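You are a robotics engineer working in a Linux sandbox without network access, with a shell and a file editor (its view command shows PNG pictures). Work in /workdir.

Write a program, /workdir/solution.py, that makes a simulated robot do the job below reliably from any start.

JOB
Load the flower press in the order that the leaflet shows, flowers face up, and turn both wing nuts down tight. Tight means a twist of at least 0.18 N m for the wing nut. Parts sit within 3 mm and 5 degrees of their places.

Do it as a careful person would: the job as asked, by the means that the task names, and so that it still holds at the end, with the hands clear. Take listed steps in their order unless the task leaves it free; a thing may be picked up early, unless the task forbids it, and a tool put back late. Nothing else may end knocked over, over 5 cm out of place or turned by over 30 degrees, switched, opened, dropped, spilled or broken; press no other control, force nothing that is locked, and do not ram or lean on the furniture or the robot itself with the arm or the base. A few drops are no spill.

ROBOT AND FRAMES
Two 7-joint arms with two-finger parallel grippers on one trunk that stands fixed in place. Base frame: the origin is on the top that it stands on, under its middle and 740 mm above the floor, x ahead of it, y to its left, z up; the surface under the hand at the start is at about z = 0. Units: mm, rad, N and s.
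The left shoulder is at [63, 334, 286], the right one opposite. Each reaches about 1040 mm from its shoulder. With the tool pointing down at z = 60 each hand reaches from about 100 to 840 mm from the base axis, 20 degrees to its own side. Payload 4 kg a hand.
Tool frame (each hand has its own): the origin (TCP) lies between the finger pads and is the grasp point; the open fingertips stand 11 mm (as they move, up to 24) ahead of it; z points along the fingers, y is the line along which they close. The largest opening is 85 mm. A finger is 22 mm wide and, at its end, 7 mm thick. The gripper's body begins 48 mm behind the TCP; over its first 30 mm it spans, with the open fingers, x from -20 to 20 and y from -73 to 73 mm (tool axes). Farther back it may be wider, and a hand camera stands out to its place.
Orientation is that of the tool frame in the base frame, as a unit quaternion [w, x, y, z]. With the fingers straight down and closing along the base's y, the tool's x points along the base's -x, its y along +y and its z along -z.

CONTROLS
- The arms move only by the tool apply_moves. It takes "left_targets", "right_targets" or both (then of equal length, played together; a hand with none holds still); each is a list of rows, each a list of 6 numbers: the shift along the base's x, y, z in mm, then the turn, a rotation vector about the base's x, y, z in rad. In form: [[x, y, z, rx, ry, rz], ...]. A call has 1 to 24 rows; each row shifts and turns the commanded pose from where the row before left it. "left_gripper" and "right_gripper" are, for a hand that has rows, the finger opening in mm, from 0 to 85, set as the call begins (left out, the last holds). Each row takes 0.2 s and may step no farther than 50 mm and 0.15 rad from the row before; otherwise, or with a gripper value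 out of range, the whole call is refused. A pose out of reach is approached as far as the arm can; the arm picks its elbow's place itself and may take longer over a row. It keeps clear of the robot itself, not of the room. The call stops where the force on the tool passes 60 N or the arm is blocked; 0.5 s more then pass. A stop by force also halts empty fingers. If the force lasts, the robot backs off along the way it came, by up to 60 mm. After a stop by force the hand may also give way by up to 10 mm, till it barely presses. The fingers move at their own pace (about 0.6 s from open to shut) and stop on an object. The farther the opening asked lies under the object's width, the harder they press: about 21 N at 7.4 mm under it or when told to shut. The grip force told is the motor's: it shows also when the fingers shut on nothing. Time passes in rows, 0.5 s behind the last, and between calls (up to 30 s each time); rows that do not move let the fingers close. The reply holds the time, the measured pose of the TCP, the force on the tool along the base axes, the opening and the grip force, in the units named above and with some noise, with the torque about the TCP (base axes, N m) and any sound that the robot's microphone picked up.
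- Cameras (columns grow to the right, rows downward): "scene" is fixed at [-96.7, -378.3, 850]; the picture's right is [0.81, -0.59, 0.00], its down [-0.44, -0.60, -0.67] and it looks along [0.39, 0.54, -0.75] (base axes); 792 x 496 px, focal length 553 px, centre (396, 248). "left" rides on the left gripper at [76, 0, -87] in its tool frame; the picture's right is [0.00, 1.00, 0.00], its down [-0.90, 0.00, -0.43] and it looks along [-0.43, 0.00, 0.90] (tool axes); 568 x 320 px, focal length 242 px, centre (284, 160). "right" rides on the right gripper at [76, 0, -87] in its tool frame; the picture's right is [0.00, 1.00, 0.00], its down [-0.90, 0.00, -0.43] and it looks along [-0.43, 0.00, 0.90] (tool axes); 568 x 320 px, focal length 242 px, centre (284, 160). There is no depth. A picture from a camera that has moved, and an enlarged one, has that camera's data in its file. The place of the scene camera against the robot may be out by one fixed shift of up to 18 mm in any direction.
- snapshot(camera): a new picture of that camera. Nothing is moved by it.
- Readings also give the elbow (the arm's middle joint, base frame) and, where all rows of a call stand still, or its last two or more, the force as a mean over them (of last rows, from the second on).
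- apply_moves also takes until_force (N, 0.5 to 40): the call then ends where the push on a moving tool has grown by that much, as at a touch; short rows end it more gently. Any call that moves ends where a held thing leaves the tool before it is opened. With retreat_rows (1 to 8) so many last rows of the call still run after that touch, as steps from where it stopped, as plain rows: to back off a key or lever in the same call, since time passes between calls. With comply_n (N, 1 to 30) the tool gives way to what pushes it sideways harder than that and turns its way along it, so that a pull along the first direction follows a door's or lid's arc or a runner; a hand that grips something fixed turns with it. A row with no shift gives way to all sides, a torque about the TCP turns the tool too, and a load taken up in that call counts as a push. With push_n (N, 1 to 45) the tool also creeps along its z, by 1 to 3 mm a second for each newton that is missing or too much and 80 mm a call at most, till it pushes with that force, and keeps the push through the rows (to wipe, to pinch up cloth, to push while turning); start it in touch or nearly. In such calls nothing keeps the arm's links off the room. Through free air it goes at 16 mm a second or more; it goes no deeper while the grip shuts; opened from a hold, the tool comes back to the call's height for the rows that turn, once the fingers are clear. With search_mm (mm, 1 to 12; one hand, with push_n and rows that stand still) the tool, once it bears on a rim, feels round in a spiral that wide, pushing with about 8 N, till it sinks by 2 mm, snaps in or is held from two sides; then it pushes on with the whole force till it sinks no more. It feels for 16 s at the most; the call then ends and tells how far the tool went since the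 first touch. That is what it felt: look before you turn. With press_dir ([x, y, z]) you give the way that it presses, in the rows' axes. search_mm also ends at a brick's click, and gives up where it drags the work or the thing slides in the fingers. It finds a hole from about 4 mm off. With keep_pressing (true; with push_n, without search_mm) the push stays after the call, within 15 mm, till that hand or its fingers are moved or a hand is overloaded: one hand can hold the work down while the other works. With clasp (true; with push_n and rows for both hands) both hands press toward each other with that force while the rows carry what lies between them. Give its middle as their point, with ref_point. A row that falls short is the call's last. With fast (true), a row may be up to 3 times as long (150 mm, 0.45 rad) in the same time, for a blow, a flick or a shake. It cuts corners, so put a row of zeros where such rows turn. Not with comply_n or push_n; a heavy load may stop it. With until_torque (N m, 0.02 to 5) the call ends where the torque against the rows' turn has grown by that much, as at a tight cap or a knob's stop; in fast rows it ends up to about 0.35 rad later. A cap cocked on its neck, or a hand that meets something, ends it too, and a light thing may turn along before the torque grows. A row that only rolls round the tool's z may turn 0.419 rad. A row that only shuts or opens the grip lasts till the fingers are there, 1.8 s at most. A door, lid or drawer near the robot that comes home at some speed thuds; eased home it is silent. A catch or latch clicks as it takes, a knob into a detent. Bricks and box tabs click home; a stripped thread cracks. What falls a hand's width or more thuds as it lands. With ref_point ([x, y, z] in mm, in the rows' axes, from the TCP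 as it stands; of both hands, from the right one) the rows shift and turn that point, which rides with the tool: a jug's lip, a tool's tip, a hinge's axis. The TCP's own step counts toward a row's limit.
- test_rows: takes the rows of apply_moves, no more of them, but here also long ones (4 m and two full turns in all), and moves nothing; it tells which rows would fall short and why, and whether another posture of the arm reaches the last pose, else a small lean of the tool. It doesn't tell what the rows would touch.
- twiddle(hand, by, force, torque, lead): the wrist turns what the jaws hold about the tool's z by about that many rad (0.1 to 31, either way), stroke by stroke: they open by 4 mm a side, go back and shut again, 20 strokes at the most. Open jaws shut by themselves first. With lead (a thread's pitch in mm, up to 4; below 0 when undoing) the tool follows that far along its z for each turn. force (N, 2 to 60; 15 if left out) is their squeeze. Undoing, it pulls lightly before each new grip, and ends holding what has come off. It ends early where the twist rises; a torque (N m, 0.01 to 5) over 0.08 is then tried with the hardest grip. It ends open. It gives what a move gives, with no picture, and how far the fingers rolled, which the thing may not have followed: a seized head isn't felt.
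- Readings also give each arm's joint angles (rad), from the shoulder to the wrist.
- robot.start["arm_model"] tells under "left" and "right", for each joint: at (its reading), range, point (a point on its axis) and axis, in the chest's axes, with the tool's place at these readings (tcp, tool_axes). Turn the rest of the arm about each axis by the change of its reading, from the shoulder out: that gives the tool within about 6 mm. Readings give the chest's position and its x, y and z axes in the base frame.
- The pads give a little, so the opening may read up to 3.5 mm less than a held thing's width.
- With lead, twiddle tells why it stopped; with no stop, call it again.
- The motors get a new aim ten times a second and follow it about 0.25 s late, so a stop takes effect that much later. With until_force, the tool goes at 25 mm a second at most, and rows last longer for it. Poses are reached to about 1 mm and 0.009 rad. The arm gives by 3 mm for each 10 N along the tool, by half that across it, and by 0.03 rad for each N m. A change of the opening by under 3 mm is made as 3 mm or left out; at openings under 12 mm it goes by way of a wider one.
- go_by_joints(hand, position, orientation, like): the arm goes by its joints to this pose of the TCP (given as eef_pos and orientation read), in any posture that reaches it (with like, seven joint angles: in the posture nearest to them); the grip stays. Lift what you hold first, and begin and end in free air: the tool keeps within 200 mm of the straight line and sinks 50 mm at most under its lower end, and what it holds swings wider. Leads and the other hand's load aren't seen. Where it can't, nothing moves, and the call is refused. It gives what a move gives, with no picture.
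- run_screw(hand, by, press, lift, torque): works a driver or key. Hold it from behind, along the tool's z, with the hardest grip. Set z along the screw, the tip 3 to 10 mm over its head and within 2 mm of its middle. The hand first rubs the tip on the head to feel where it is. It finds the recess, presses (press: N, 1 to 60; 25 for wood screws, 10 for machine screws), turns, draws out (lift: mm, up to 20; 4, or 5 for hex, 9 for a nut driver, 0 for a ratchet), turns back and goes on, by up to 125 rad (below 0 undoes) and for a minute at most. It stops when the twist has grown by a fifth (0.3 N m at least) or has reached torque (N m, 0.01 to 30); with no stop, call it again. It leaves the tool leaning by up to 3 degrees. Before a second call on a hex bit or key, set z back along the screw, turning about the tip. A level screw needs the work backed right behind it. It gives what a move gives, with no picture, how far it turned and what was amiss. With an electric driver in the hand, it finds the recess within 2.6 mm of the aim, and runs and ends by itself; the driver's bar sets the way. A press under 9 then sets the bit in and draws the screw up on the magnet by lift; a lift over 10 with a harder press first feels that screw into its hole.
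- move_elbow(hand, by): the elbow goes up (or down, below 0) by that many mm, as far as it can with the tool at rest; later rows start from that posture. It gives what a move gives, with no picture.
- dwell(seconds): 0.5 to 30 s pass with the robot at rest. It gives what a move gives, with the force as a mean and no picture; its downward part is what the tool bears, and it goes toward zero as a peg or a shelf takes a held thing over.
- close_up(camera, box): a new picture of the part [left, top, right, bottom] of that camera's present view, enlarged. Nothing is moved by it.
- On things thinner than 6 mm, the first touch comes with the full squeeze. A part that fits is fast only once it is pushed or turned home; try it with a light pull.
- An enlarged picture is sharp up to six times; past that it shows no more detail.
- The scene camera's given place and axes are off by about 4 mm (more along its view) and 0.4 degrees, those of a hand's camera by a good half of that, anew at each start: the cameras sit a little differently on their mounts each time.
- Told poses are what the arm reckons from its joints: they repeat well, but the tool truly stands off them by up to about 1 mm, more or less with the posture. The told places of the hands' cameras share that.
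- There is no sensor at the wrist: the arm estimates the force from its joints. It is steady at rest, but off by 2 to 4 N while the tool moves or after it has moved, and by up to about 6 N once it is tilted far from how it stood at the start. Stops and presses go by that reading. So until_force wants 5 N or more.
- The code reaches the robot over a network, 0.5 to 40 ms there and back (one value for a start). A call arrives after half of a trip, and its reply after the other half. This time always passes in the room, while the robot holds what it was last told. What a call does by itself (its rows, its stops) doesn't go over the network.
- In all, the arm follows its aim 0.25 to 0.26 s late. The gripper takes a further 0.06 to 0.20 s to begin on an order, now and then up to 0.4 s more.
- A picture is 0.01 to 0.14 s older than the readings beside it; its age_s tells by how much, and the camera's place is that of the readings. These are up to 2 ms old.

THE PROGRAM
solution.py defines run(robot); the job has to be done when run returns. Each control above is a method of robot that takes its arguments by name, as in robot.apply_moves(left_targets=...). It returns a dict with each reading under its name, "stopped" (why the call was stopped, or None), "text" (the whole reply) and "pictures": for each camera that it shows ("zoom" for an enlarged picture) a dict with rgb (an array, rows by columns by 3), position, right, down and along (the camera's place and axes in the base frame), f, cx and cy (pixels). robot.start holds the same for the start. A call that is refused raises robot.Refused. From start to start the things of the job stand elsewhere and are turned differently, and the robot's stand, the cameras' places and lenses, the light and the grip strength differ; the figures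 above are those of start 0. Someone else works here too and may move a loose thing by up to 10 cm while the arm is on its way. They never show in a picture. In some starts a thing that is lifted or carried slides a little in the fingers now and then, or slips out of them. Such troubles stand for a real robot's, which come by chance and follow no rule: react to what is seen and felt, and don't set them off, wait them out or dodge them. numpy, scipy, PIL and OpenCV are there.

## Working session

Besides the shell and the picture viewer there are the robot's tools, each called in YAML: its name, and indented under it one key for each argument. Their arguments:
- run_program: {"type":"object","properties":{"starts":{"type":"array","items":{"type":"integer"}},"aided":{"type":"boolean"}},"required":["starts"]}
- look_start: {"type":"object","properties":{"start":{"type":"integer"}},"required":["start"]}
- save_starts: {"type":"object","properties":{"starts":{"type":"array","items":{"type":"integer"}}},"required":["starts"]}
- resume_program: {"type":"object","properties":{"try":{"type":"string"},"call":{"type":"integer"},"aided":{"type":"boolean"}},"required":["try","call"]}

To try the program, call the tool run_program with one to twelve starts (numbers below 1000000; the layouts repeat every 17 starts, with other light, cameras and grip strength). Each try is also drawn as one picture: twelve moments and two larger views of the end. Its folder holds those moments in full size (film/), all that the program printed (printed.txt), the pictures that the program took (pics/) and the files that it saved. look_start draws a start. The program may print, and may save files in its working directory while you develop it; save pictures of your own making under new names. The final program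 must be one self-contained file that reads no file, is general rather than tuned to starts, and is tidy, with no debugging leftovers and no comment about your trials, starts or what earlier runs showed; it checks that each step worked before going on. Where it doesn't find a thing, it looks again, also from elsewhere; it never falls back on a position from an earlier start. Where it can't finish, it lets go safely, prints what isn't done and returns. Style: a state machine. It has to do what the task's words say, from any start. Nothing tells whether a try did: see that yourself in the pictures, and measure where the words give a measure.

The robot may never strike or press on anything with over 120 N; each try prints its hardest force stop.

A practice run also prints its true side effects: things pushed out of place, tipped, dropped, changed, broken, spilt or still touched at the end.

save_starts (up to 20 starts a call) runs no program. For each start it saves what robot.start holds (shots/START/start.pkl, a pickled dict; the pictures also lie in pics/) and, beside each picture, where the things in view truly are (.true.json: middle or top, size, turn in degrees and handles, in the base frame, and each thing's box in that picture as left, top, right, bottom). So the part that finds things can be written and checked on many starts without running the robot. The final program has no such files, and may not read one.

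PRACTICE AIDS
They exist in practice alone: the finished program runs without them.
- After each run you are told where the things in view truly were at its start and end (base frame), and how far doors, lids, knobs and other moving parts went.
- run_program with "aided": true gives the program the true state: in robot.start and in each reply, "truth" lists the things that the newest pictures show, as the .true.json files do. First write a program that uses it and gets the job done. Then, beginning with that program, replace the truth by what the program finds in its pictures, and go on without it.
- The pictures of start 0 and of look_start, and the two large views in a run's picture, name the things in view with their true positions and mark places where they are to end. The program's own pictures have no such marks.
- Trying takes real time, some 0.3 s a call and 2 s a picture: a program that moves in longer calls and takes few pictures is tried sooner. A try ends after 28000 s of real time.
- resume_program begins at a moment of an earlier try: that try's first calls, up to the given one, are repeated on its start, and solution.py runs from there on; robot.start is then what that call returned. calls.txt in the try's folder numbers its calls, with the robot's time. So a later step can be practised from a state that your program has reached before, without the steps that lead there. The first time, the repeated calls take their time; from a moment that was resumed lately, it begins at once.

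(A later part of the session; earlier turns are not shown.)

```bash
cd /workdir && cat dev/p5b_fit.py dev/p5c_shape.py dev/p6_grips.py
```

```text
# ---------------------------------------------------------------------------------------------
# Measuring poses by edges
# ---------------------------------------------------------------------------------------------

# How far a pose may be off its first guess: the shift and the turn, in the part's own axes.
ON_TABLE = (10, 10, 0.3, 0.001, 0.001, 0.1)
NEAR_TABLE = (10, 10, 1.5, 0.002, 0.002, 0.1)
ANYHOW = (10, 10, 8, 0.12, 0.12, 0.1)
IN_HAND = (8, 1.5, 5, 0.01, 0.15, 0.02)
MOUNT_SPREAD = (3, 3, 3, 0.005, 0.005, 0.005)


@dataclass
class Outline:
    """Points of a part's upper edges, the outward normals there, and the height of the walls below."""
    points: np.ndarray
    normals: np.ndarray
    wall: float
    colour: str


def circle(count):
    angles = (np.arange(count) + 0.5) * 2 * np.pi / count
    return np.c_[np.cos(angles), np.sin(angles), np.zeros(count)]


def outline_of(kind):
    length, width, _ = kind.half
    points, normals = [], []
    for side in (-1, 1):
        along = grid(np.linspace(4 - length, length - 4, 48), (side * width,), (kind.height,))
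        across = grid((side * length,), np.linspace(3 - width, width - 3, 24), (kind.height,))
        points += [along, across]
        normals += [np.tile((0, side, 0), (len(along), 1)), np.tile((side, 0, 0), (len(across), 1))]
        if kind.hole:
            points.append(circle(20) * kind.hole + (side * POST_X, 0, kind.height))
            normals.append(-circle(20))
    return Outline(np.vstack(points), np.vstack(normals), kind.height, kind.colour)


def trace(view, outline, pose, camera, reach):
    """Find an outline's edges within some mm of where they are expected.

    Returns how many of its points the picture covers, and for those with an edge: the points,
    the edge's pixels, its normals in the picture and its uncertainty in pixels.
    """
    def project(points):
        return view.project(apply(pose, points), camera)

    eye = apply(inverse(pose), camera[:3, 3])
    wall_shows = np.sum((eye - outline.points) * outline.normals, axis=1) > 0
    wall = np.linalg.norm(project(outline.points) - project(outline.points - (0, 0, outline.wall)), axis=1)
    points = outline.points - np.outer(wall_shows, (0, 0, outline.wall))
    pixels = project(points)
    across = (project(points + np.cross(outline.normals, (0, 0, 1))) - pixels)[:, ::-1] * (1, -1)
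    across /= np.linalg.norm(across, axis=1, keepdims=True) + 1e-9
    across *= np.sign(np.sum(across * (project(points + outline.normals) - pixels), axis=1, keepdims=True))
    wall *= wall_shows * np.abs(np.sum(across * (pixels - project(outline.points)), axis=1)) / (wall + 1e-9)

    span = max(2.0, reach * view.focal / np.median(np.linalg.norm(eye - points, axis=1)))
    offsets = np.arange(-np.ceil(span) - 3, np.ceil(span) + 3.1, 0.5)
    lines = pixels[:, None] + across[:, None] * offsets[:, None]
    covered = view.shows(lines)[:, np.abs(offsets) <= 3].all(axis=1)
    colour = sum(view.sample(view.rgb, lines + across[:, None, ::-1] * (side, -side)) for side in (-1, 0, 1)) / 3
    tones = view.sample(view.tones, lines)
    contrast = np.where(wall[:, None] > 1.5, 150 * np.linalg.norm(tones[:, 4:, :2] - tones[:, :-4, :2], axis=2),
                        np.linalg.norm(colour[:, 4:] - colour[:, :-4], axis=2))
    middle, spread = np.array(COLOURS[outline.colour])
    own = np.exp(-np.sum(((tones - middle) / spread)[..., :2] ** 2, axis=2) / 12)
    own = np.maximum(own, view.sample(np.float32(view.labels == LABEL[outline.colour]), lines))
    merit = (np.sqrt(contrast[:, 4:-4]) * np.minimum(own[:, :-12], own[:, 1:-11] + 0.3) * view.shows(lines)[:, 6:-6]
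             * np.exp(-0.5 * (offsets[6:-6] / span) ** 2))
    peaks = (contrast[:, 4:-4] >= contrast[:, 3:-5]) & (contrast[:, 4:-4] > contrast[:, 5:-3])
    best = np.argmax(merit * peaks, axis=1)
    rows = np.arange(len(points))
    found = covered & ((merit * peaks)[rows, best] > 1.8)
    before, peak, after = (contrast[rows, best + 4 + step] for step in (-1, 0, 1))
    offset = offsets[best + 6] + 0.25 * (after - before) / np.maximum(2 * peak - before - after, 1e-6)
    doubt = 0.35 + np.minimum(wall, 2.5) * 0.5 + 4 / np.maximum(peak, 1)
    return covered.sum(), (points[found], (pixels + across * offset[:, None])[found], across[found], doubt[found])


@dataclass
class Fit:
    pose: np.ndarray
    support: float
    doubt: float = 0.0
    mount: np.ndarray = None

    @property
    def sound(self):
        return self.support > 0.6 and self.doubt < 0.8


def fit_edges(views, outline, guess, spread, reach=8.0, calibrate=False):
    """The pose that best explains the edges in some pictures; on request also the camera's mount."""
    spread = np.r_[spread, MOUNT_SPREAD if calibrate else ()]
    state = np.zeros(len(spread))

    def cameras(state):
        return [view.pose @ nudge(state[6:]) if calibrate else view.pose for view in views]

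    def misses(state, edges):
        pose = guess @ nudge(state[:6])
        return np.concatenate([np.sum((view.project(apply(pose, points), camera) - pixels) * across, axis=1) / doubt
                               for view, camera, (points, pixels, across, doubt) in zip(views, cameras(state), edges)])

    for stage in (reach, reach / 2, 2.0, 1.0):
        covered, edges = zip(*[trace(view, outline, guess @ nudge(state[:6]), camera, stage)
                               for view, camera in zip(views, cameras(state))])
        for tolerance in (4 * stage, 2 * stage, max(stage, 1.5), max(stage / 2, 1.5)):
            miss = misses(state, edges)
            slopes = np.transpose([(misses(state + step * 1e-3, edges) - miss) / 1e-3 for step in np.diag(spread)])
            weights = 0.25 / (1 + (miss / tolerance) ** 2) ** 2
            firmness = slopes.T @ (slopes * weights[:, None]) + np.eye(len(spread))
            state -= spread * np.linalg.solve(firmness, slopes.T @ (weights * miss) + state / spread)
    hits = np.split(np.abs(misses(state, edges)) < 2, np.cumsum([len(points) for points, *_ in edges]))
    support = min([hit.sum() / count for hit, count in zip(hits, covered) if count > 30], default=0.0)
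    doubt = (spread * np.sqrt(np.diag(np.linalg.inv(firmness))))[:2].max()
    mount = views[0].arm.mount @ nudge(state[6:]) if calibrate else None
    return Fit(guess @ nudge(state[:6]), support, doubt, mount)


# ---------------------------------------------------------------------------------------------
# Measuring poses by silhouettes
# ---------------------------------------------------------------------------------------------

@dataclass
class Shape:
    """Convex solids to paint in order (1 the thing, -1 its ground, 0 either), and what tells the two apart."""
    coats: list
    evidence: Callable

    def paint(self, view, pose):
        canvas = np.zeros(view.free.shape, np.int8)
        for solid, value in self.coats:
            pixels = np.clip(view.project(apply(pose, solid)), -9000, 9000)
            cv2.fillConvexPoly(canvas, cv2.convexHull(np.int32(pixels * 16)), value, shift=4)
        return canvas


def drum(radius, *heights):
    return np.vstack([circle(20) * radius + (0, 0, height) for height in heights])


def wing(side, margin):
    profile = np.array([(6, 6), (19.4, 13.2), (19.3, 17.7), (18.2, 20.4), (12, 21.3), (6.7, 9.5)])
    profile = profile + margin * np.sign(profile - profile.mean(axis=0))
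    return np.array([(side * x, y, z) for x, z in profile for y in (-1.65 - margin, 1.65 + margin)])


def yellower(view, ground):
    return (ground[1] - view.tones[..., 1] - 0.26) / 0.12


def whiter(view, ground):
    warmth, ground_warmth = view.tones[..., 0] - view.tones[..., 1], ground[0] - ground[1]
    return np.minimum((ground_warmth + 0.35) / 2 - warmth, view.tones[..., 2] - ground[2] + 0.45) / 0.08


def warm(view, _ground):
    return (view.tones[..., 0] - view.tones[..., 1] - 0.42) / 0.2


def layer_shape(kind):
    own = [LABEL[colour] for colour in (kind.colour, kind.marks) if colour]
    thing = Thing(kind, np.eye(4))
    return Shape([(thing.solid(7), -1), (thing.solid(), 1)], lambda view, _: 2.0 * np.isin(view.labels, own) - 1)


def loaded_press_shape():
    base, board = Thing(BASE, np.eye(4)), Thing(BOARD, shift(0, 0, STACK_TOP - BOARD.height))
    return Shape([(np.vstack([base.solid(6), board.solid(6)]), -1), (np.vstack([base.solid(), board.solid()]), 0),
                  (base.solid(), 1), (board.solid(), 1)], warm)


NUT_SHAPE = Shape([(drum(13.5, 0, 9), -1), (wing(-1, 2.5), -1), (wing(1, 2.5), -1), (drum(10.5, 0, 2.6), 1),
                   (drum(8.1, 0, NUT.height), 1), (wing(-1, 0), 1), (wing(1, 0), 1)], yellower)
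POST_SHAPE = Shape([(drum(6.5, -4, 2), -1), (drum(POST_RADIUS, -20, -6), 0),
                    (np.vstack([drum(POST_RADIUS, -8, -1.2), drum(POST_RADIUS - 1, 0)]), 1)], whiter)
PRESS_SHAPE = loaded_press_shape()


def climb(merit, moves):
    """The numbers, near zero, with the highest merit; they are sought by ever finer moves."""
    state = np.zeros(moves.shape[1])
    best = merit(state)
    for _ in range(5):
        for _ in range(12):
            before = state
            for move in (*moves, *-moves):
                if (value := merit(state + move)) > best:
                    state, best = state + move, value
            if state is before:
                break
            while (value := merit(2 * state - before)) > best:
                before, state, best = state, 2 * state - before, value
        moves = moves / 2
    return state


def fit_shape(views, shape, guesses, steps):
    """The pose, near the best of some guesses, whose silhouette agrees most with the pictures."""
    evidence = []
    for view in views:
        ground = view.tones[(shape.paint(view, guesses[0]) < 0) & (view.free > 0)]
        ground = np.median(ground, axis=0) if len(ground) else np.zeros(3)
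        evidence.append(np.float32(np.clip(shape.evidence(view, ground), -1, 1) * view.free))

    def merit(pose):
        canvases = [shape.paint(view, pose) for view in views]
        return sum(seen[canvas > 0].sum() - seen[canvas < 0].clip(0).sum() for canvas, seen in zip(canvases, evidence))

    def support(view, seen):
        canvas = shape.paint(view, pose) * view.free
        return min(np.sum(seen[canvas == value]) * value / max(np.sum(canvas == value), 100) for value in (1, -1))

    guess = max(guesses, key=merit)
    moves = np.diag(np.float64(steps))
    eye = apply(inverse(guess), np.mean([view.pose[:3, 3] for view in views], axis=0))
    moves[2, :3] = steps[2] * eye / np.linalg.norm(eye)
    pose = guess @ nudge(climb(lambda state: merit(guess @ nudge(state)), moves[np.nonzero(steps)]))
    return Fit(pose, (1 + min(map(support, views, evidence))) / 2)


def nut_poses(middle):
    """How a nut can lie with its middle at a point: upright, and on its side."""
    return [[flat_pose(*middle, yaw) @ turn(roll, 0, 0) @ shift(0, 0, -NUT_MIDDLE) for yaw in yaws]
            for roll, yaws in ((0.0, HALF_TURN[::2]), (1.85, 2 * HALF_TURN))]


def measure_nut(views, around):
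    """The pose of the nut that lies nearest to a point, however it lies."""
    firmness, pull = np.eye(3) * 1e-4, np.asarray(around) * 1e-4
    for view in views:
        rays = gold_patches(view, around[2])
        if not rays:
            return Fit(shift(*around), 0.0)
        eye = view.pose[:3, 3]
        ray = max(rays, key=lambda ray: ray @ (around - eye))
        across = np.eye(3) - np.outer(ray, ray)
        firmness, pull = firmness + across, pull + across @ eye
    upright, lying = nut_poses(np.linalg.solve(firmness, pull))
    fit = fit_shape(views, NUT_SHAPE, upright, (1.5, 1.5, 1.5, 0, 0, 0.1))
    others = [fit_shape(views, NUT_SHAPE, guesses, (1.5, 1.5, 1.5, 0.15, 0.15, 0.15)) for guesses in (upright, lying)]
    return max([fit] + others, key=lambda each: each.support + 0.03 * (each is fit))


def measure_layer(views, thing, spread=ANYHOW):
    """The pose of a card or board; its silhouette helps where the edges are not found near the guess."""
    outline = outline_of(thing.kind)
    fit = fit_edges(views, outline, thing.pose, spread)
    if fit.support > 0.75:
        return fit
    rough = fit_shape(views, layer_shape(thing.kind), [thing.pose], np.multiply(spread, 0.6))
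    return max(fit, fit_edges(views, outline, rough.pose, spread, 4.0), key=lambda each: each.support)


# ---------------------------------------------------------------------------------------------
# Choosing a hand, a grip and places to look from
# ---------------------------------------------------------------------------------------------

NUT_TIPS, BOARD_TIPS, CARD_TIPS = 4.0, 1.0, -3.5
WINGS_CLEAR = 47.0


@dataclass(frozen=True)
class Grip:
    arm: Arm
    along: float
    yaw: float
    lean: float
    opening: float

    def hold(self, thing):
        """The tool's pose in the thing's frame, with the fingertips kept off the table."""
        kind = thing.kind
        lowest = {NUT: NUT_TIPS, BOARD: BOARD_TIPS}.get(kind, CARD_TIPS)
        hold = (tool_pose(self.along, 0, lowest + FINGER_HALF_WIDTH * np.sin(self.lean), self.yaw, self.lean)
                @ shift(0, 0, -fingertip(kind.width)))
        table = min(thing.solid()[:, 2].min(), 1.0)
        tips = apply(thing.pose @ hold, finger_outline(kind.width))
        return raised(hold, max(0.0, table + 0.8 - tips[:, 2].min()))

    def pose(self, thing, above=0.0):
        return thing.pose @ raised(self.hold(thing), above)


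def finger_outline(opening):
    """Points round both fingers, the tips' first."""
    return np.array([(x, side * (opening / 2 + y), fingertip(opening) - height)
                     for height, thickness in ((0, 7), (8, 9), (16, 13), (30, 19), (45, 25)) for side in (-1, 1)
                     for y in (0, thickness) for x in (-FINGER_HALF_WIDTH, 0, FINGER_HALF_WIDTH)])


def load_balls(kind, hold):
    """Balls that cover a held thing, in the tool frame."""
    end = kind.length / 2 - kind.width / 3
    balls = capsule((-end, 0, 0), (end, 0, 0), kind.width / 2, 6)
    return np.c_[apply(inverse(hold), balls[:, :3]), balls[:, 3]]


def easiest(arm, places, hold, kind):
    """Of the poses that a held thing may be given, the one that the arm reaches best, as (strain, pose)."""
    load = load_balls(kind, hold)
    return min(((arm.strain(place @ hold, kind.width + 14, load), place) for place in places), key=first)


def easiest_stroke(arm, post):
    """The yaw at which a clockwise half turn on a post is best begun, as (strain, yaw)."""
    yaws = np.arange(24) * np.pi / 12
    poses = [tool_pose(post[0], post[1], post[2] + 18, yaw) for yaw in yaws]
    strains = np.array([arm.strain(pose, WINGS_CLEAR) for pose in poses])
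    last_joint = np.array([arm.posture(pose)[0][6] for pose in poses])
    strains += 10 * (np.abs(last_joint - np.roll(last_joint, 1)) > np.pi)
    strokes = np.array([np.roll(strains, back) for back in range(-1, 13)])
    return min(zip(strokes.max(axis=0) + 0.2 * strokes.mean(axis=0), yaws))


def clutter(views, points):
    """The share of some points under which even the clearest picture shows more than the bare mat."""
    labels = [view.colours_at(points) for view in views]
    return min([np.mean(seen > LABEL["mat"]) for seen in labels if np.all(seen != UNSEEN)], default=0.0)


def choose_grip(arms, thing, obstacles, goal_strain, views=(), failed=()):
    """The grip that is easiest at the thing and at its goal and leaves the fingers room, as (cost, grip)."""
    kind, best = thing.kind, (np.inf, None)
    if kind is NUT:
        choices = itertools.product(arms, (0,), (-NUT_FLAT, np.pi - NUT_FLAT), (0,), (40, 32, 26))
    else:
        choices = itertools.product(arms, (0, -12, 12, -24, 24), (0, np.pi), (0, 0.2, 0.35, 0.5, 0.65),
                                    (kind.width + 14, kind.width + 9, kind.width + 5))
    for grip in itertools.starmap(Grip, choices):
        cost = 0.8 * grip.lean + abs(grip.along) / 50 + max(0, kind.width + 14 - grip.opening) / 25
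        cost += np.linalg.norm(thing.place - grip.arm.shoulder) / 1500
        cost += sum(0.4 * (other.along == grip.along) + 0.2 * (other.opening == grip.opening)
                    for other in failed if other.arm is grip.arm)
        if cost >= best[0]:
            continue
        pose = grip.pose(thing)
        fingers = apply(pose, finger_outline(grip.opening))
        room = min([other.distance(fingers).min() for other in obstacles], default=np.inf)
        cost += max(0.0, 4 - room) ** 2 / 8 + 2 * clutter(views, fingers[:12]) + grip.arm.strain(pose, grip.opening)
        if cost < best[0]:
            cost += 0.3 * grip.arm.strain(raised(pose, 120), grip.opening) + goal_strain(grip.arm, grip.hold(thing))
        if cost < best[0]:
            best = cost, grip
    return best


def viewpoints(arm, pose, ahead, aside):
    """Two easy poses a good way apart, if possible one to each side of this one; the nearer comes first."""
    axes, pairs = turn(0, 0, heading(pose)), []
    for shares, up in itertools.product(((-1, 1), (0.5, 1.7), (-0.5, -1.7)), (0, 50)):
        poses = [shift(*apply(axes, (ahead, share * aside, up))) @ pose for share in shares]
        pairs.append((sum(arm.strain(each, arm.opening) for each in poses) + 0.4 * abs(sum(shares)) + up / 100, poses))
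    return sorted(min(pairs, key=first)[1], key=arm.error)


def hover_pose(arm, point):
    """An easy pose of the tool at a point, not far from its present yaw."""
    poses = [tool_pose(*point, yaw, lean) for yaw in np.arange(12) * np.pi / 6 for lean in (0.0, 0.3)]
    return min(poses, key=lambda pose: arm.strain(pose) + 0.1 * np.linalg.norm(difference(pose, arm.pose)[3:]))
```

```bash
cd /workdir && cat dev/p7_bench.py; sed -n 1,260p dev/p8_job.py
```

```text
# ---------------------------------------------------------------------------------------------
# What is known about the table
# ---------------------------------------------------------------------------------------------

class Bench:
    """The press, what it holds so far, and the loose things as they were last seen."""

    def __init__(self, rig):
        self.rig = rig
        self.leaflet = None
        self.press = None
        self.layers = 0
        self.nuts = {}
        self.loose = []
        self.spare_vent = np.zeros(3)

    @property
    def top(self):
        return LAYERS[self.layers - 1] if self.layers else BASE

    @property
    def height(self):
        return BASE.height + sum(kind.height for kind in LAYERS[:self.layers])

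    @property
    def wanted(self):
        return (LAYERS + (NUT,))[self.layers]

    @property
    def seat(self):
        """Where the next layer belongs."""
        return raised(self.press, self.height)

    def post(self, end):
        """The middle of a post's top."""
        return apply(self.press, (end * POST_X, 0, POST_TOP))

    def block(self, length, width, height, x=0.0):
        return Thing(Kind("block", length, width, height), self.press @ shift(x, 0, 0))

    def stack(self):
        """A solid that covers the layers on the base."""
        return self.block(VENT.length, VENT.width, self.height - BASE.height).solid(1.5) + (0, 0, BASE.height)

    def obstacles(self, thing):
        """What the fingers must not meet when they take this thing."""
        others = [other for other in self.loose if other.likeness > 0.6 and not same(other, thing)]
        knobs = [Thing(KNOB, other.pose) for other in others if other.kind is BOARD]
        posts = [self.block(40, 40, 72, end * POST_X) if end in self.nuts else self.block(8, 8, POST_TOP, end * POST_X)
                 for end in ENDS]
        return others + knobs + posts + [Thing(BASE, self.press), self.block(BASE.length, BOARD.width, self.height)]

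    def candidates(self):
        """The loose things that may be the next part. A violet blotter on its face looks like a vent card."""
        things = [thing for thing in self.loose if thing.kind is self.wanted]
        plain = [thing for thing in self.loose if thing.kind is VENT and thing.likeness > 0.6]
        if self.wanted is VIOLET and len(plain) > 1 and not any(thing.likeness > 0.6 for thing in things):
            plain.sort(key=lambda thing: np.linalg.norm(thing.place - self.spare_vent))
            things += [Thing(VIOLET, thing.pose, False, thing.likeness if rank else 0.4)
                       for rank, thing in enumerate(plain)]
        return things

    def note_leaflet(self, views):
        pose = find_leaflet(views)
        if pose is not None:
            self.leaflet, self.rig.furniture = pose, leaflet_balls(pose)

    def clean(self, view):
        """A picture less the leaflet, whose drawings look like the parts."""
        return view if self.leaflet is None else view.without(leaflet_solid(self.leaflet))

    def set_press(self, pose):
        self.press = pose if self.press is None else aligned(pose, self.press)

    def note_press(self, views, least=0.6):
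        """Find the press in some pictures. Tells whether they show it."""
        matches = [(find_press(self.clean(view), self.top, self.height), view) for view in views]
        (score, pose), _ = max(matches, key=lambda match: match[0][0] * match[1].trust)
        if score > least:
            self.set_press(pose)
        return score > least

    def is_loose(self, thing):
        """False for what is not needed any more, and for what is only a sight of the press."""
        if thing.kind not in LAYERS[self.layers:] + (NUT,):
            return False
        in_press = self.press is not None and np.linalg.norm(thing.place[:2] - self.press[:2, 3]) < 40
        return thing.kind is self.wanted or not in_press

    def note(self, views):
        """Bring the press and the loose things up to date with some pictures."""
        self.note_press(views, 0.75)
        posts = [self.block(44, 44, 80, end * POST_X).solid() for end in self.nuts]
        views = [self.clean(view).without(*posts) for view in views]
        things = [thing for thing in self.loose if not any(view.covers(thing) for view in views)]
        for view in views:
            for thing in find_layers(view) + find_nuts(view):
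                thing.likeness *= view.trust
                things.append(thing)
        self.loose = []
        for thing in sorted(filter(self.is_loose, things), key=lambda thing: -thing.likeness):
            if not any(same(thing, other) for other in self.loose):
                self.loose.append(thing)
        kinds = [thing.kind for thing in self.loose]
        if VIOLET in kinds and VENT in kinds:
            self.spare_vent = self.loose[kinds.index(VENT)].place

    def forget(self, thing):
        self.loose = [other for other in self.loose if not same(other, thing)]

    def seated(self, thing):
        """Whether a layer lies flat on the stack, on both posts and face up."""
        miss = difference(aligned(thing.pose, self.press), self.seat)
        return thing.face_up and np.all(np.abs(miss) < (4, 4, 4, 0.07, 0.07, 0.05))

    def left_to_do(self):
        steps = [f"the {kind.name} is not in the press" for kind in LAYERS[self.layers:]]
        return steps + ["a wing nut is not tight"] * (len(ENDS) - sum(self.nuts.values()))


# ---------------------------------------------------------------------------------------------
# The job
# ---------------------------------------------------------------------------------------------

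CARRY_HEIGHT = 88.0
LOOKOUTS = [(x, y, 230.0) for y in (-300, -40, 220, 460) for x in (200, 420)]
MOST_VISITS, MOST_STROKES = 12, 24

# A nut is turned under a push that holds the press on the mat up to about twice the twist asked for.
START_PUSH, HOLDING_PUSH = 12.0, 26.0
FREE_STEP, FIRM_STEP = 0.35, 0.07
SOME_TWIST, AMPLE_TWIST = 0.16, 0.55
PRESS_FOLLOWS = 0.06


class Job:
    """The state machine: each state is a method that does one step, checks it and returns the next state."""

    def __init__(self, robot):
        self.rig = Rig(robot)
        self.bench = Bench(self.rig)
        self.arm = self.rig.arms["left"]
        self.thing = None
        self.grip = None
        self.hold = None
        self.views = []
        self.failed = []
        self.end = None
        self.stroke_yaw = None
        self.strokes = 0
        self.lookouts = itertools.cycle(LOOKOUTS)

    def run(self):
        state, visits = self.begin, collections.Counter()
        while state:
            step = self.bench.layers, tuple(self.bench.nuts.items()), self.strokes, state.__name__
            visits[step] += 1
            if visits[step] > MOST_VISITS * (2 if state in (self.choose, self.look_around) else 1):
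                print(f"Giving up: '{state.__name__}' keeps failing.")
                break
            log('STATE', state.__name__)  #DBG
            try:
                state = state()
            except (Trouble, self.rig.robot.Refused) as trouble:
                print(f"Setback: {trouble}")
                state = self.recover
        self.leave()

    # Helpers

    def use(self, arm):
        """Make an arm the working one, with the other out of its way."""
        self.arm = arm
        arm.other.withdraw()
        return arm

    def look(self, thing=None):
        """A picture by the working hand; an enlarged one, if it is of a nut."""
        if thing is not None and thing.kind is NUT:
            return look_closely(self.arm, apply(thing.pose, (0, 0, NUT_MIDDLE)), 64)
        return look(self.rig, self.arm)

    def carried(self):
        """The held thing, where it is now."""
        return Thing(self.thing.kind, self.arm.pose @ inverse(self.hold))

    def set_hold(self, hold):
        self.hold = hold
        self.arm.load = np.zeros((0, 4)) if hold is None else load_balls(self.thing.kind, hold)

    def check_hold(self, view):
        """Measure anew how the held thing lies in the fingers. Returns how far it has slid."""
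        held = self.carried()
        if self.arm.opening < held.kind.width - 5:
            raise Trouble(f"the {held.kind.name} has left the fingers")
        if held.kind is NUT:
            fit = fit_shape([view], NUT_SHAPE, [held.pose], (1, 0, 0, 0, 0, 0.03))
        else:
            fit = measure_layer([view], held, IN_HAND)
        slide = np.abs(Thing(held.kind, fit.pose).solid() - held.solid()).max()
        log('hold', fit.support, fit.doubt, slide, difference(inverse(held.pose) @ fit.pose, np.eye(4)))  #DBG
        if not fit.sound:
            raise Trouble(f"the {held.kind.name} does not lie well in the fingers")
        self.set_hold(inverse(fit.pose) @ self.arm.pose)
        return slide

    def let_go(self):
        kind = self.thing.kind
        self.arm.set_fingers(WINGS_CLEAR if kind is NUT else kind.width + 12)
        self.set_hold(None)

    def plan_grip(self, thing, arms, views=()):
        bench = self.bench
        if thing.kind is NUT:
            strains = {arm: self.plan_stroke(arm)[0] for arm in arms}

        def goal_strain(arm, hold):
            if thing.kind is NUT:
                return strains[arm]
            return easiest(arm, either_way(bench.seat), hold, thing.kind)[0]

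        failed = [grip for place, grip in self.failed if np.linalg.norm(place - thing.place) < 30]
        cost, grip = choose_grip(arms, thing, bench.obstacles(thing), goal_strain, views, failed)
        return cost + 3 * (1 - thing.likeness) + len(failed), grip, thing

    def plan_stroke(self, arm, ends=None):
        """The post on which this arm turns a nut best, as (strain, yaw, end)."""
        ends = ends or [end for end in ENDS if end not in self.bench.nuts]
        return min((*easiest_stroke(arm, self.bench.post(end)), end) for end in ends)

    def measure(self, views):
        """Measure the chosen thing where it lies."""
        thing = self.thing
        if thing.kind is NUT:
            fit = measure_nut(views, apply(thing.pose, (0, 0, NUT_MIDDLE)))
        else:
            fit = measure_layer(views, thing)
        log('measure', thing.kind.name, fit.support, fit.doubt, fit.pose[:3, 3], np.degrees([heading(fit.pose), tilt(fit.pose)]), 'moved', fit.pose[:3, 3] - thing.place)  #DBG
        if not fit.sound:
            raise Trouble(f"the {thing.kind.name} is not where it seemed to be")
        thing.pose = fit.pose

    def measure_loaded_press(self, view):
        fit = fit_shape([view], PRESS_SHAPE, [self.bench.press], (2, 2, 0, 0, 0, 0.02))
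        log('loaded press', fit.support, fit.pose[:3, 3], np.degrees(heading(fit.pose)))  #DBG
        if not fit.sound:
            raise Trouble("the press is not where it was")
        self.bench.set_press(fit.pose)

    def press_has_moved(self, view):
        before = self.bench.press
        return self.bench.note_press([view]) and np.linalg.norm(self.bench.press[:2, 3] - before[:2, 3]) > 20

    # States: getting to know the table

    def begin(self):
        pictures = self.rig.robot.start["pictures"]
        self.bench.note_leaflet([View(pictures[name], self.rig, self.rig.arms.get(name)) for name in pictures])
        for arm in self.rig.arms.values():
            arm.rise_to(FREE_HEIGHT + 30)
        return self.survey

    def survey(self):
        for arm in (self.arm, self.arm.other):
            arm.withdraw()
        views = [look(self.rig, arm) for arm in (*self.rig.arms.values(), None)]
        self.bench.note_leaflet(views)
        self.bench.note(views)
        log('survey', self.bench.press is not None and self.bench.press[:3, 3], *[(t.kind.name[:4], t.place[:2].round().tolist(), round(float(t.likeness), 2), t.face_up) for t in self.bench.loose])  #DBG
        return self.choose

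    def look_around(self):
        """Something is missing: look from the next of several places over the table."""
        point = next(self.lookouts)
        arm = self.use(min(self.rig.arms.values(), key=lambda arm: arm.strain(hover_pose(arm, point))))
        arm.travel(hover_pose(arm, point), FULL_OPENING)
        self.bench.note([self.look(), look(self.rig)])
        return self.choose

    def calibrate(self):
        """Find how a hand's camera sits on its mount, from views all round the empty base."""
        bench = self.bench
        arm = self.use(next(arm for arm in (self.arm, self.arm.other) if not arm.calibrated))
        poses = [tool_pose(*bench.press[:2, 3], 165, heading(bench.press) + eighth * np.pi / 4) for eighth in range(8)]
        poses = sorted(poses, key=arm.strain)[:max(3, sum(arm.strain(pose) < 0.6 for pose in poses))]
        if arm.strain(poses[-1]) < 1.5:
            poses.sort(key=lambda pose: arm.posture(pose)[0][6] * -np.sign(arm.read("joint angles")[6]))
            views = []
            for index in np.unique(np.linspace(0, len(poses) - 1, 4).round().astype(int)):
                arm.travel(poses[index], FULL_OPENING)
                views.append(self.look())
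            bench.note_press(views[-1:])
            fit = fit_edges(views, outline_of(BASE), bench.press, ON_TABLE, calibrate=True)
            log('calibrate', arm.side, len(views), fit.support, fit.doubt, fit.pose[:3, 3], difference(fit.mount, CAMERA_MOUNT) * [1, 1, 1, 1e3, 1e3, 1e3])  #DBG
            if not fit.sound:
                raise Trouble("the pictures of the base do not agree")
            arm.mount = fit.mount
            bench.set_press(fit.pose)
        arm.calibrated = True
        return self.choose

    def choose(self):
        """Decide what comes next, and with which hand."""
        bench, arms = self.bench, self.rig.arms.values()
        if not bench.left_to_do():
            return None
        if bench.press is None:
            return self.look_around
        if not all(arm.calibrated for arm in arms):
            return self.calibrate
        if not all(bench.nuts.values()):
            return self.return_to_nut
        if not bench.candidates():
            return self.look_around
        cost, self.grip, self.thing = min((self.plan_grip(thing, arms) for thing in bench.candidates()), key=first)
        log('choose', self.thing.kind.name, self.thing.place, self.thing.face_up, cost, self.grip.arm.side, self.grip.along, self.grip.yaw, self.grip.lean, self.grip.opening)  #DBG
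        return self.examine

    # States: taking a part

    def examine(self):
        """Look at the chosen thing from near by, since it may have been moved."""
        arm, bench = self.use(self.grip.arm), self.bench
        pose = self.grip.pose(self.thing)
        arm.travel(raised(pose, 150), self.grip.opening)
        bench.forget(self.thing)
        bench.note([self.look()])
        there = [thing for thing in bench.candidates() if same(thing, self.thing)]
        if not there:
            return self.choose if bench.candidates() else self.survey
        self.thing = there[0]
        self.failed.append((self.thing.place, self.grip))
        self.views = []
        for viewpoint in viewpoints(arm, raised(self.grip.pose(self.thing), 100), 0, 45):
            arm.travel(viewpoint)
            self.views.append(self.look(self.thing))
        self.measure(self.views)
        self.failed.pop()
        if self.thing.kind is not NUT and bench.seated(self.thing):
            return self.count_layer
        return self.pick

    def pick(self):
        arm, thing = self.arm, self.thing
        cost, grip, _ = self.plan_grip(thing, [arm], self.views)
        log('pick', cost, grip.along, grip.yaw, grip.lean, grip.opening)  #DBG
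        self.failed.append((thing.place, grip))
        arm.travel(raised(grip.pose(thing), 100), grip.opening)
        arm.reach(grip.pose(thing, 42))
        self.measure(self.views + [self.look(thing)])
        arm.reach(grip.pose(thing, 22), within=1.0)
        missing = arm.feel_down_to(grip.pose(thing))
        log('down', missing, arm.error(grip.pose(thing)))  #DBG
        if missing > (2.0 if thing.kind is NUT else 4.5):
            raise Trouble(f"a finger meets something beside the {thing.kind.name}")
        if not -3.5 < arm.set_fingers(0) - thing.kind.width < 1.5:
            raise Trouble(f"the fingers did not close on the {thing.kind.name} as they should")
        self.set_hold(inverse(thing.pose) @ arm.pose)
        self.bench.forget(thing)
        arm.reach(raised(arm.pose, CARRY_HEIGHT - thing.solid()[:, 2].min()), pace=20.0)
        self.check_hold(self.look(self.carried()))
        self.failed.pop()
        return self.bring_nut if thing.kind is NUT else self.bring_layer

    def put_back(self):
        """Lay the held thing down where it was taken from."""
        arm = self.arm
        arm.rise_to(CARRY_HEIGHT + 25)
        _, place = easiest(arm, either_way(self.thing.pose), self.hold, self.thing.kind)
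        arm.travel(raised(place, CARRY_HEIGHT) @ self.hold)
        arm.feel_down_to(place @ self.hold)
        self.let_go()
        return self.survey

    def recover(self):
        """After a setback, empty the hand gently and take a new look at everything."""
        arm = self.arm
        if self.hold is not None and arm.opening > self.thing.kind.width - 5:
```

```bash
cd /workdir && sed -n 260,470p dev/p8_job.py; cat dev/wrap.py dev/off.py dev/lib.py dev/build.sh
```

```text
        if self.hold is not None and arm.opening > self.thing.kind.width - 5:
            return self.put_back
        self.set_hold(None)
        if arm.read("grip_force") > 5:
            arm.set_fingers(min(max(arm.opening + 12, WINGS_CLEAR), FULL_OPENING))
        return self.survey

    # States: a layer

    def bring_layer(self):
        """Carry the layer to the press, and measure both in the same pictures."""
        arm, bench, views = self.arm, self.bench, []
        above = raised(bench.press, CARRY_HEIGHT + 8)
        _, above = easiest(arm, either_way(above), self.hold, self.thing.kind)
        for viewpoint in viewpoints(arm, above @ self.hold, 20, 55):
            arm.travel(viewpoint)
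            view = self.look()
            self.check_hold(view)
            views.append(view.without(self.carried().solid(1.5)))
            if self.press_has_moved(views[-1]):
                return self.bring_layer
        if bench.layers:
            views = [view.without(bench.stack()) for view in views]
        fit = fit_edges(views, outline_of(BASE), bench.press, NEAR_TABLE)
        log('press', fit.support, fit.doubt, fit.pose[:3, 3], np.degrees(heading(fit.pose)))  #DBG
        if not fit.sound:
            raise Trouble("the press is not where it was")
        bench.set_press(fit.pose)
        return self.thread_layer

    def thread_layer(self):
        """Lower the layer over both posts, and let go only once it is down."""
        arm, bench = self.arm, self.bench
        press = aligned(bench.press, self.carried().pose)
        arm.reach(raised(press, CARRY_HEIGHT) @ self.hold)
        arm.reach(raised(press, POST_TOP + 9) @ self.hold, pace=10.0)
        self.check_hold(self.look())
        arm.reach(raised(press, POST_TOP + 5) @ self.hold, within=0.5)
        log('over', difference(inverse(press) @ self.carried().pose, np.eye(4)) * [1, 1, 1, 80, 80, 80])  #DBG
        missing = arm.feel_down_to(raised(press, POST_TOP - 9) @ self.hold)
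        log('in', missing, difference(inverse(press) @ self.carried().pose, np.eye(4)) * [1, 1, 1, 80, 80, 80], arm.read('wrist_force'))  #DBG
        if max(missing, self.check_hold(self.look())) > 4:
            print(f"Setback: the {self.thing.kind.name} rests on a post")
            arm.reach(raised(arm.pose, 45), pace=15.0)
            return self.bring_layer
        tips = apply(self.hold, finger_outline(self.thing.kind.width))[:, 2].min()
        missing = arm.feel_down_to(raised(press, bench.height + max(-tips, 0) + 0.5) @ self.hold)
        log('seat', missing, tips, arm.read('wrist_force'))  #DBG
        if missing > 6:
            raise Trouble(f"the {self.thing.kind.name} does not go down the posts")
        self.let_go()
        return self.inspect_layer

    def inspect_layer(self):
        arm, kind = self.arm, self.thing.kind
        arm.reach(raised(arm.pose, 110), pace=25.0)
        view = self.look()
        fit = fit_edges([view], outline_of(kind), self.bench.seat, ANYHOW, 3.0)
        layer = Thing(kind, fit.pose, not kind.marks or marked(view, kind, fit.pose))
        log('inspect', fit.support, layer.face_up, difference(fit.pose, self.bench.seat))  #DBG
        if fit.support < 0.5 or not self.bench.seated(layer):
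            raise Trouble(f"the {kind.name} does not lie in its place")
        return self.count_layer

    def count_layer(self):
        print(f"The {self.thing.kind.name} is in the press.")
        self.bench.forget(self.thing)
        self.bench.layers += 1
        self.failed.clear()
        return self.choose

    # States: a wing nut

    def bring_nut(self):
        """Carry the nut to a free post, measure the post's top, and set the nut on it."""
        arm, bench = self.arm, self.bench
        _, self.stroke_yaw, self.end = self.plan_stroke(arm)
        log('stroke plan', _, self.stroke_yaw, self.end)  #DBG
        axes = turn(0, 0, self.stroke_yaw - heading(self.hold))
        arm.travel(shift(*bench.post(self.end) + (0, 0, 60)) @ axes @ self.hold)
        view = self.look().without(self.carried().solid(5))
        if self.press_has_moved(view):
            return self.bring_nut
        self.measure_loaded_press(view)
        post, views = bench.post(self.end), []
        for viewpoint in viewpoints(arm, shift(*post + (0, 0, 25)) @ axes @ self.hold, -25, 28):
            arm.reach(viewpoint)
            views.append(look_closely(arm, post, 40).without(self.carried().solid(4)))
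        fit = fit_shape(views, POST_SHAPE, [shift(*post + step) for step in grid((-3, 0, 3), (-3, 0, 3), (0,))],
                        (1, 1, 1, 0, 0, 0))
        log('post', fit.support, fit.pose[:3, 3], fit.pose[:3, 3] - post)  #DBG
        if fit.support < 0.75:
            raise Trouble("the post is not where it was")
        post = fit.pose[:3, 3]
        self.check_hold(self.look(self.carried()))
        arm.reach(shift(*post + (0, 0, 12)) @ axes @ self.hold)
        arm.reach(shift(*post + (0, 0, 4)) @ axes @ self.hold, within=0.5)
        arm.feel_down_to(shift(*post[:2], post[2] - POST_TOP + THREAD_START) @ axes @ self.hold)
        log('nut down', self.carried().place - post, arm.read('wrist_force'))  #DBG
        if post[2] - self.carried().place[2] < 2.0:
            arm.command([STILL], push_n=START_PUSH, search_mm=3.0)
            log('searched', self.carried().place - post, self.rig.reading['text'][-300:])  #DBG
        if not 2.0 < post[2] - self.carried().place[2] < 8.0:
            raise Trouble("the wing nut does not go onto its post")
        self.thing = self.carried()
        self.set_hold(None)
        bench.forget(self.thing)
        bench.nuts[self.end], self.strokes = False, 0
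        return self.turn_nut

    def return_to_nut(self):
        """After a setback, find the nut that is on its post but not tight."""
        bench = self.bench
        plans = [(self.plan_stroke(arm, [self.end]), arm) for arm in self.rig.arms.values()]
        (_, self.stroke_yaw, _), arm = min(plans, key=first)
        self.use(arm).travel(tool_pose(*bench.post(self.end) + (0, 0, 100), self.stroke_yaw - np.pi), WINGS_CLEAR)
        view = self.look()
        if self.press_has_moved(view):
            return self.return_to_nut
        self.measure_loaded_press(view)
        self.thing = Thing(NUT, shift(*bench.post(self.end)[:2], self.thing.place[2]))
        arm.reach(tool_pose(*bench.post(self.end) + (0, 0, 55), self.stroke_yaw - np.pi))
        return self.regrip_nut

    def regrip_nut(self):
        """Roll back with open fingers; the nut, seen from both sides, is then taken by its hub."""
        arm, nut = self.arm, self.thing
        views = [self.look(nut)]
        for _ in range(2):
            arm.roll(np.pi / 2)
            arm.raise_elbow()
        views.append(self.look(nut))
        guesses = [nut.pose @ turn(0, 0, yaw) for yaw in HALF_TURN]
        fit = fit_shape(views, NUT_SHAPE, guesses, (1, 1, 1, 0, 0, 0.06))
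        log('regrip', self.strokes, fit.support, fit.pose[:3, 3], difference(fit.pose, nut.pose)[[0, 1, 2, 5]])  #DBG
        if fit.support < 0.65:
            raise Trouble("the wing nut is not where it was")
        nut.pose = fit.pose
        yaw = self.stroke_yaw + wrap(heading(nut.pose) - NUT_FLAT - self.stroke_yaw + 1.2, np.pi) - 1.2
        pose = tool_pose(*nut.place + (0, 0, NUT_TIPS + fingertip(NUT.width)), yaw)
        arm.reach(raised(pose, max(arm.pose[2, 3] - pose[2, 3], 0)), opening=WINGS_CLEAR)
        arm.reach(pose, pace=8.0, within=0.6)
        if not -3.5 < arm.set_fingers(0) - NUT.width < 1.5:
            raise Trouble("the fingers did not close on the wing nut's hub")
        return self.turn_nut

    def turn_nut(self):
        """One clockwise stroke. The nut is tight once the arm feels a twist and the press turns along."""
        arm, bench, nut = self.arm, self.bench, self.thing
        if self.strokes >= MOST_STROKES:
            print("Giving up: a wing nut turns without getting tight.")
            return None
        hold = inverse(nut.pose) @ arm.pose
        push = HOLDING_PUSH if self.strokes else START_PUSH
        self.measure_loaded_press(self.look())
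        resting_yaw, twist, tight = heading(bench.press), 0.0, False
        remaining = np.pi + wrap(heading(arm.pose) - self.stroke_yaw)
        twists = []  #DBG
        while remaining > 0.03 and not tight:
            step = min(remaining, FIRM_STEP if twist > SOME_TWIST else FREE_STEP)
            arm.roll(-step, push_n=push, keep_pressing=True)
            remaining -= step
            twist = arm.read("moment")[2]
            twists.append(twist)  #DBG
            if twist > SOME_TWIST or remaining <= 0.03:
                self.measure_loaded_press(self.look())
                tight = twist > AMPLE_TWIST or wrap(resting_yaw - heading(bench.press)) > PRESS_FOLLOWS
        log('stroke', self.strokes, np.array(twists), 'turned', wrap(resting_yaw - heading(bench.press)), 'F', arm.read('wrist_force'), arm.opening, arm.pose[:3, 3])  #DBG
        nut.pose = flat_pose(*(arm.pose @ inverse(hold))[:3, 3], heading(arm.pose) + NUT_FLAT)
        pose = arm.pose
        arm.set_fingers(WINGS_CLEAR)
        arm.reach(raised(pose, 1.0), within=1.5)
        self.strokes += 1
        return self.inspect_nut if tight else self.regrip_nut

    def inspect_nut(self):
        """A nut counts as tight only if it has come down on the top board."""
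        arm, nut, views = self.arm, self.thing, []
        arm.reach(raised(arm.pose, 45), pace=15.0)
        for viewpoint in viewpoints(arm, arm.pose, 0, 35):
            arm.reach(viewpoint)
            views.append(self.look(nut))
        fit = fit_shape(views, NUT_SHAPE, [nut.pose], (1, 1, 1, 0, 0, 0.06))
        log('inspect nut', fit.support, fit.pose[:3, 3])  #DBG
        if fit.support < 0.65 or fit.pose[2, 3] > STACK_TOP + 3:
            raise Trouble("the wing nut has not come down on the top board")
        print("A wing nut is tight.")
        self.bench.nuts[self.end] = True
        self.failed.clear()
        return self.choose

    # The end

    def leave(self):
        """Set down what is held, take the hands away, and tell what is not done."""
        for arm in (self.arm, self.arm.other):
            with contextlib.suppress(Trouble, self.rig.robot.Refused):
                if len(arm.load):
                    arm.feel_down_to(raised(arm.pose, -self.carried().solid()[:, 2].min()))
                    self.let_go()
                elif arm.read("grip_force") > 5:
                    arm.set_fingers(WINGS_CLEAR)
                arm.withdraw()
        left = self.bench.left_to_do()
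        print("Not done: " + "; ".join(left) + "." if left else "The press is loaded and both wing nuts are tight.")


def run(robot):
    Job(robot).run()


import builtins, pickle, time, traceback
np.set_printoptions(precision=2, suppress=True, linewidth=250)
LOG = []; REC = []; NOW = {'clock': 0, 'n': 0, 't0': time.time()}
def log(*a):
    a = ['%.2f' % x if isinstance(x, (float, np.floating)) else str(x) for x in a]
    LOG.append('%4d %4.0f ' % (NOW['n'], NOW['clock']) + ' '.join(a))
def print(*a):
    log('PRINT', *a)
    if not str(a[0]).startswith(('The ', 'A wing')) or 'loaded' in a[0]: builtins.print('%.0f' % NOW['clock'], str(a[0])[:110])
def slim(r):
    r = dict(r); r['pictures'] = {k: dict(p, rgb=cv2.imencode('.png', np.asarray(p['rgb']))[1]) for k, p in r.get('pictures', {}).items()}
    return r
class Spy:
    def __init__(s, robot): s.robot = robot; s.start = robot.start; s.Refused = robot.Refused; REC.append(('start', {}, slim(robot.start)))
    def __getattr__(s, name):
        def call(**k):
            NOW['n'] += 1
            try: r = getattr(s.robot, name)(**k)
            except s.Refused as e: REC.append((name, k, str(e))); log('REFUSED', name, e); raise
            REC.append((name, k, slim(r))); NOW['clock'] = r.get('clock', NOW['clock'])
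            if r.get('stopped'): log('STOP', name, r['stopped'][:150])
            for l in r['text'].split('\n'):
                if 'sound' in l or 'microphone' in l or 'heard' in l: log('SOUND', l[:150])
            return r
        return call
_run = run
def run(robot):
    try: _run(Spy(robot))
    except Exception: t = traceback.format_exc(); log(t); builtins.print(t[-700:])
    log('wall %.0f' % (time.time() - NOW['t0']))
    open('log.txt', 'w').write('\n'.join(LOG) + '\n'); pickle.dump(REC, open('rec.pkl', 'wb'))
exec(open('/workdir/dev/lib.py').read())
import os,types,time,json
exec(compile(''.join(open(f).read() for f in sorted(glob.glob('/workdir/dev/p[1-6]*_*.py'))),'parts','exec'))
RUNS=['014_start9','014_start4']+['015_start%d'%i for i in(0,12,1000,15,2,7,16,5)]
KINDS={k.name:k for k in LAYERS+(BASE,NUT)}
def exact(run): return run+'/../'+run
def open_run(run):
    S=pickle.load(open(f'/workdir/runs/{run}/shots.pkl','rb')); n=int(run.split('start')[1])
    rig=Rig(types.SimpleNamespace(start=pickle.load(open(f'/workdir/shots/{n if os.path.exists(f"/workdir/shots/{n}") else n%17}/start.pkl','rb'))))
    return S,rig
def view(p,rig):
    p['rgb']=cv2.imdecode(p['png'],1); rig.reading=p['state']
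    v=View(p,rig,rig.arms.get(p['cam'])); v.tag=p['tag']; v.truth=p['truth']; del p['rgb']; return v
def things(truth):
    out=[]
    for t in truth or []:
        if t['name'] in KINDS:
            th=Thing(KINDS[t['name']],flat_pose(*t['centre'][:2],t['centre'][2]-t['size'][2]/2-(.5 if t['size'][2]%2 else 0),np.radians(t['yaw']))); th.tilt=t['tilt']; out.append(th)
    return out
PAL=np.array([(70,90,130),(230,230,230),(0,180,0),(255,100,180),(130,0,255),(200,90,0),(240,220,120),(255,255,0),(0,0,0)])
def labelpic(v): return PAL[v.labels]*(0.35+.65*v.free[...,None])
def layout_truth(n):
    tr={}
    for f in sorted(glob.glob(f'/workdir/shots/{n%17}/pics/*.true.json')):
        for t in json.load(open(f))['things']: tr[t['name'],tuple(t['centre'])]=t
    return list(tr.values())
def drawfit(v,outline,pose,k=3):
    im=cv2.resize(v.rgb,None,fx=k,fy=k,interpolation=cv2.INTER_CUBIC).clip(0,255).astype('u1'); n,(P,U,A,D)=trace(v,outline,pose,v.pose,1.0)
    for u in v.project(apply(pose,outline.points)): cv2.circle(im,tuple(np.int32((u+.5)*k)),1,(0,0,255),-1)
    m=np.sum((v.project(apply(pose,P))-U)*A,1)/D
    for u,mm in zip(U,m): cv2.circle(im,tuple(np.int32((u+.5)*k)),2,(0,255,0) if abs(mm)<2 else (255,0,0),-1)
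    return im
def calibrate(S,rig,verbose=False):
    for h,a in rig.arms.items():
        V=[view(p,rig) for p in S if p['tag']=='calib' and p['cam']==h]
        if not V: continue
        T=[t for v in V for t in things(v.truth)]; b=[t for t in T if t.kind is BASE][0]; top=max([t.place[2]+t.kind.height for t in T if np.linalg.norm(t.place[:2]-b.place[:2])<8])
        if top>17: V=[v.without(apply(b.pose,grid((-95,95),(-27,27),(16,top)))) if 0 else v for v in V]
        t0=time.time(); F=fit_edges(V,outline_of(BASE),b.pose,ON_TABLE,calibrate=True); a.mount=F.mount
        if verbose: print(h,'top',top,'sup %.2f'%F.support,'base',difference(F.pose,b.pose)*[1,1,1,57,57,57],'mount',difference(F.mount,CAMERA_MOUNT)*[1,1,1,1e3,1e3,1e3],'single',np.array([(inverse(F.pose)@fit_edges([v],outline_of(BASE),F.pose,(10,10,5,.001,.001,.1)).pose)[:3,3] for v in V]).T.round(1).tolist(),'%.1fs'%(time.time()-t0))
def drawshape(v,shape,pose,show=False):
    c=shape.paint(v,pose); im=v.rgb.copy()
    if show:
        g=np.median(v.tones[(c<0)&(v.free>0)],axis=0); im=np.dstack([127+127*np.clip(shape.evidence(v,g),-1,1)*v.free]*3)
    im[cv2.morphologyEx(np.uint8(c>0),cv2.MORPH_GRADIENT,np.ones((2,2)))>0]=(0,0,255); return im
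def rec(run):
    R=pickle.load(open(glob.glob(f'/workdir/runs/{run}/rec.pkl')[0],'rb')); return R
def recview(R,n,rig):
    name,k,r=R[n]; p=dict(list(r['pictures'].values())[0]); p['rgb']=cv2.imdecode(p['rgb'],1)
    rig.reading=next(R[i][2] for i in range(n,-1,-1) if isinstance(R[i][2],dict) and 'clock' in R[i][2]); return View(p,rig,rig.arms.get(k.get('camera')))
def recrig(R): return Rig(types.SimpleNamespace(start=R[0][2]))
def calls(run,a,b,side):
    R=rec(run); rig=recrig(R); arm=rig.arms[side]
    for n in range(a,b+1):
        name,k,r=R[n]
        if isinstance(r,str): print(n,name,r); continue
        if 'clock' in r: rig.reading=r
        rows=np.array(k.get(side+'_targets',[[0]*6])); 
        print(n,name,len(rows),rows.sum(0),{a:b for a,b in k.items() if 'targets' not in a and a not in('position','orientation','like')},'->',arm.pose[:3,3],'yaw %.2f'%heading(arm.pose),np.array(arm.read('joint angles')),'st %.1f'%arm.strain(arm.pose),[l[:170] for l in r['text'].split('\n') if not l.startswith(('left_','right_','chest','clock','picture'))])
import pickle,cv2,numpy as np,glob,sys
np.set_printoptions(precision=2,suppress=True,linewidth=200)
def load(run):
    S=pickle.load(open(glob.glob(f'/workdir/runs/{run}*/shots.pkl')[0],'rb'))
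    for p in S: p['rgb']=cv2.imdecode(p['png'],1)
    return S
def sheet(ims,cols,w,out='/workdir/w/a.png',labels=None,h=None):
    h=h or int(w*320/568); R=[]
    for i,im in enumerate(ims):
        im=np.clip(im,0,255).astype('u1')
        if im.ndim==2: im=np.dstack([im]*3)
        k=min(w/im.shape[1],h/im.shape[0]); im=cv2.resize(im[:,:,::-1],None,fx=k,fy=k,interpolation=cv2.INTER_AREA if k<1 else cv2.INTER_CUBIC)
        c=np.zeros((h,w,3),'u1'); c[:im.shape[0],:im.shape[1]]=im[:h,:w]
        if labels: cv2.putText(c,str(labels[i]),(4,14),0,.5,(0,0,255),1)
        R.append(c)
    while len(R)%cols: R.append(R[0]*0)
    cv2.imwrite(out,np.vstack([np.hstack(R[i:i+cols]) for i in range(0,len(R),cols)]))
def sub(f,a,b):
    f=glob.glob('/workdir/dev/'+f+'_*.py')[0]; s=open(f).read(); assert s.count(a)==1,(f,s.count(a),a); open(f,'w').write(s.replace(a,b))
# build.sh [final | extra dev file]
cd /workdir
if [ "$1" = final ]; then cat dev/p[1-8]*_*.py | grep -v '#DBG$' | sed 's/^\( *\)cost, /\1_, /' > solution.py
else cat dev/p[1-8]*_*.py $1 dev/wrap.py > solution.py; fi
python3 -m py_compile solution.py && wc -l solution.py
```

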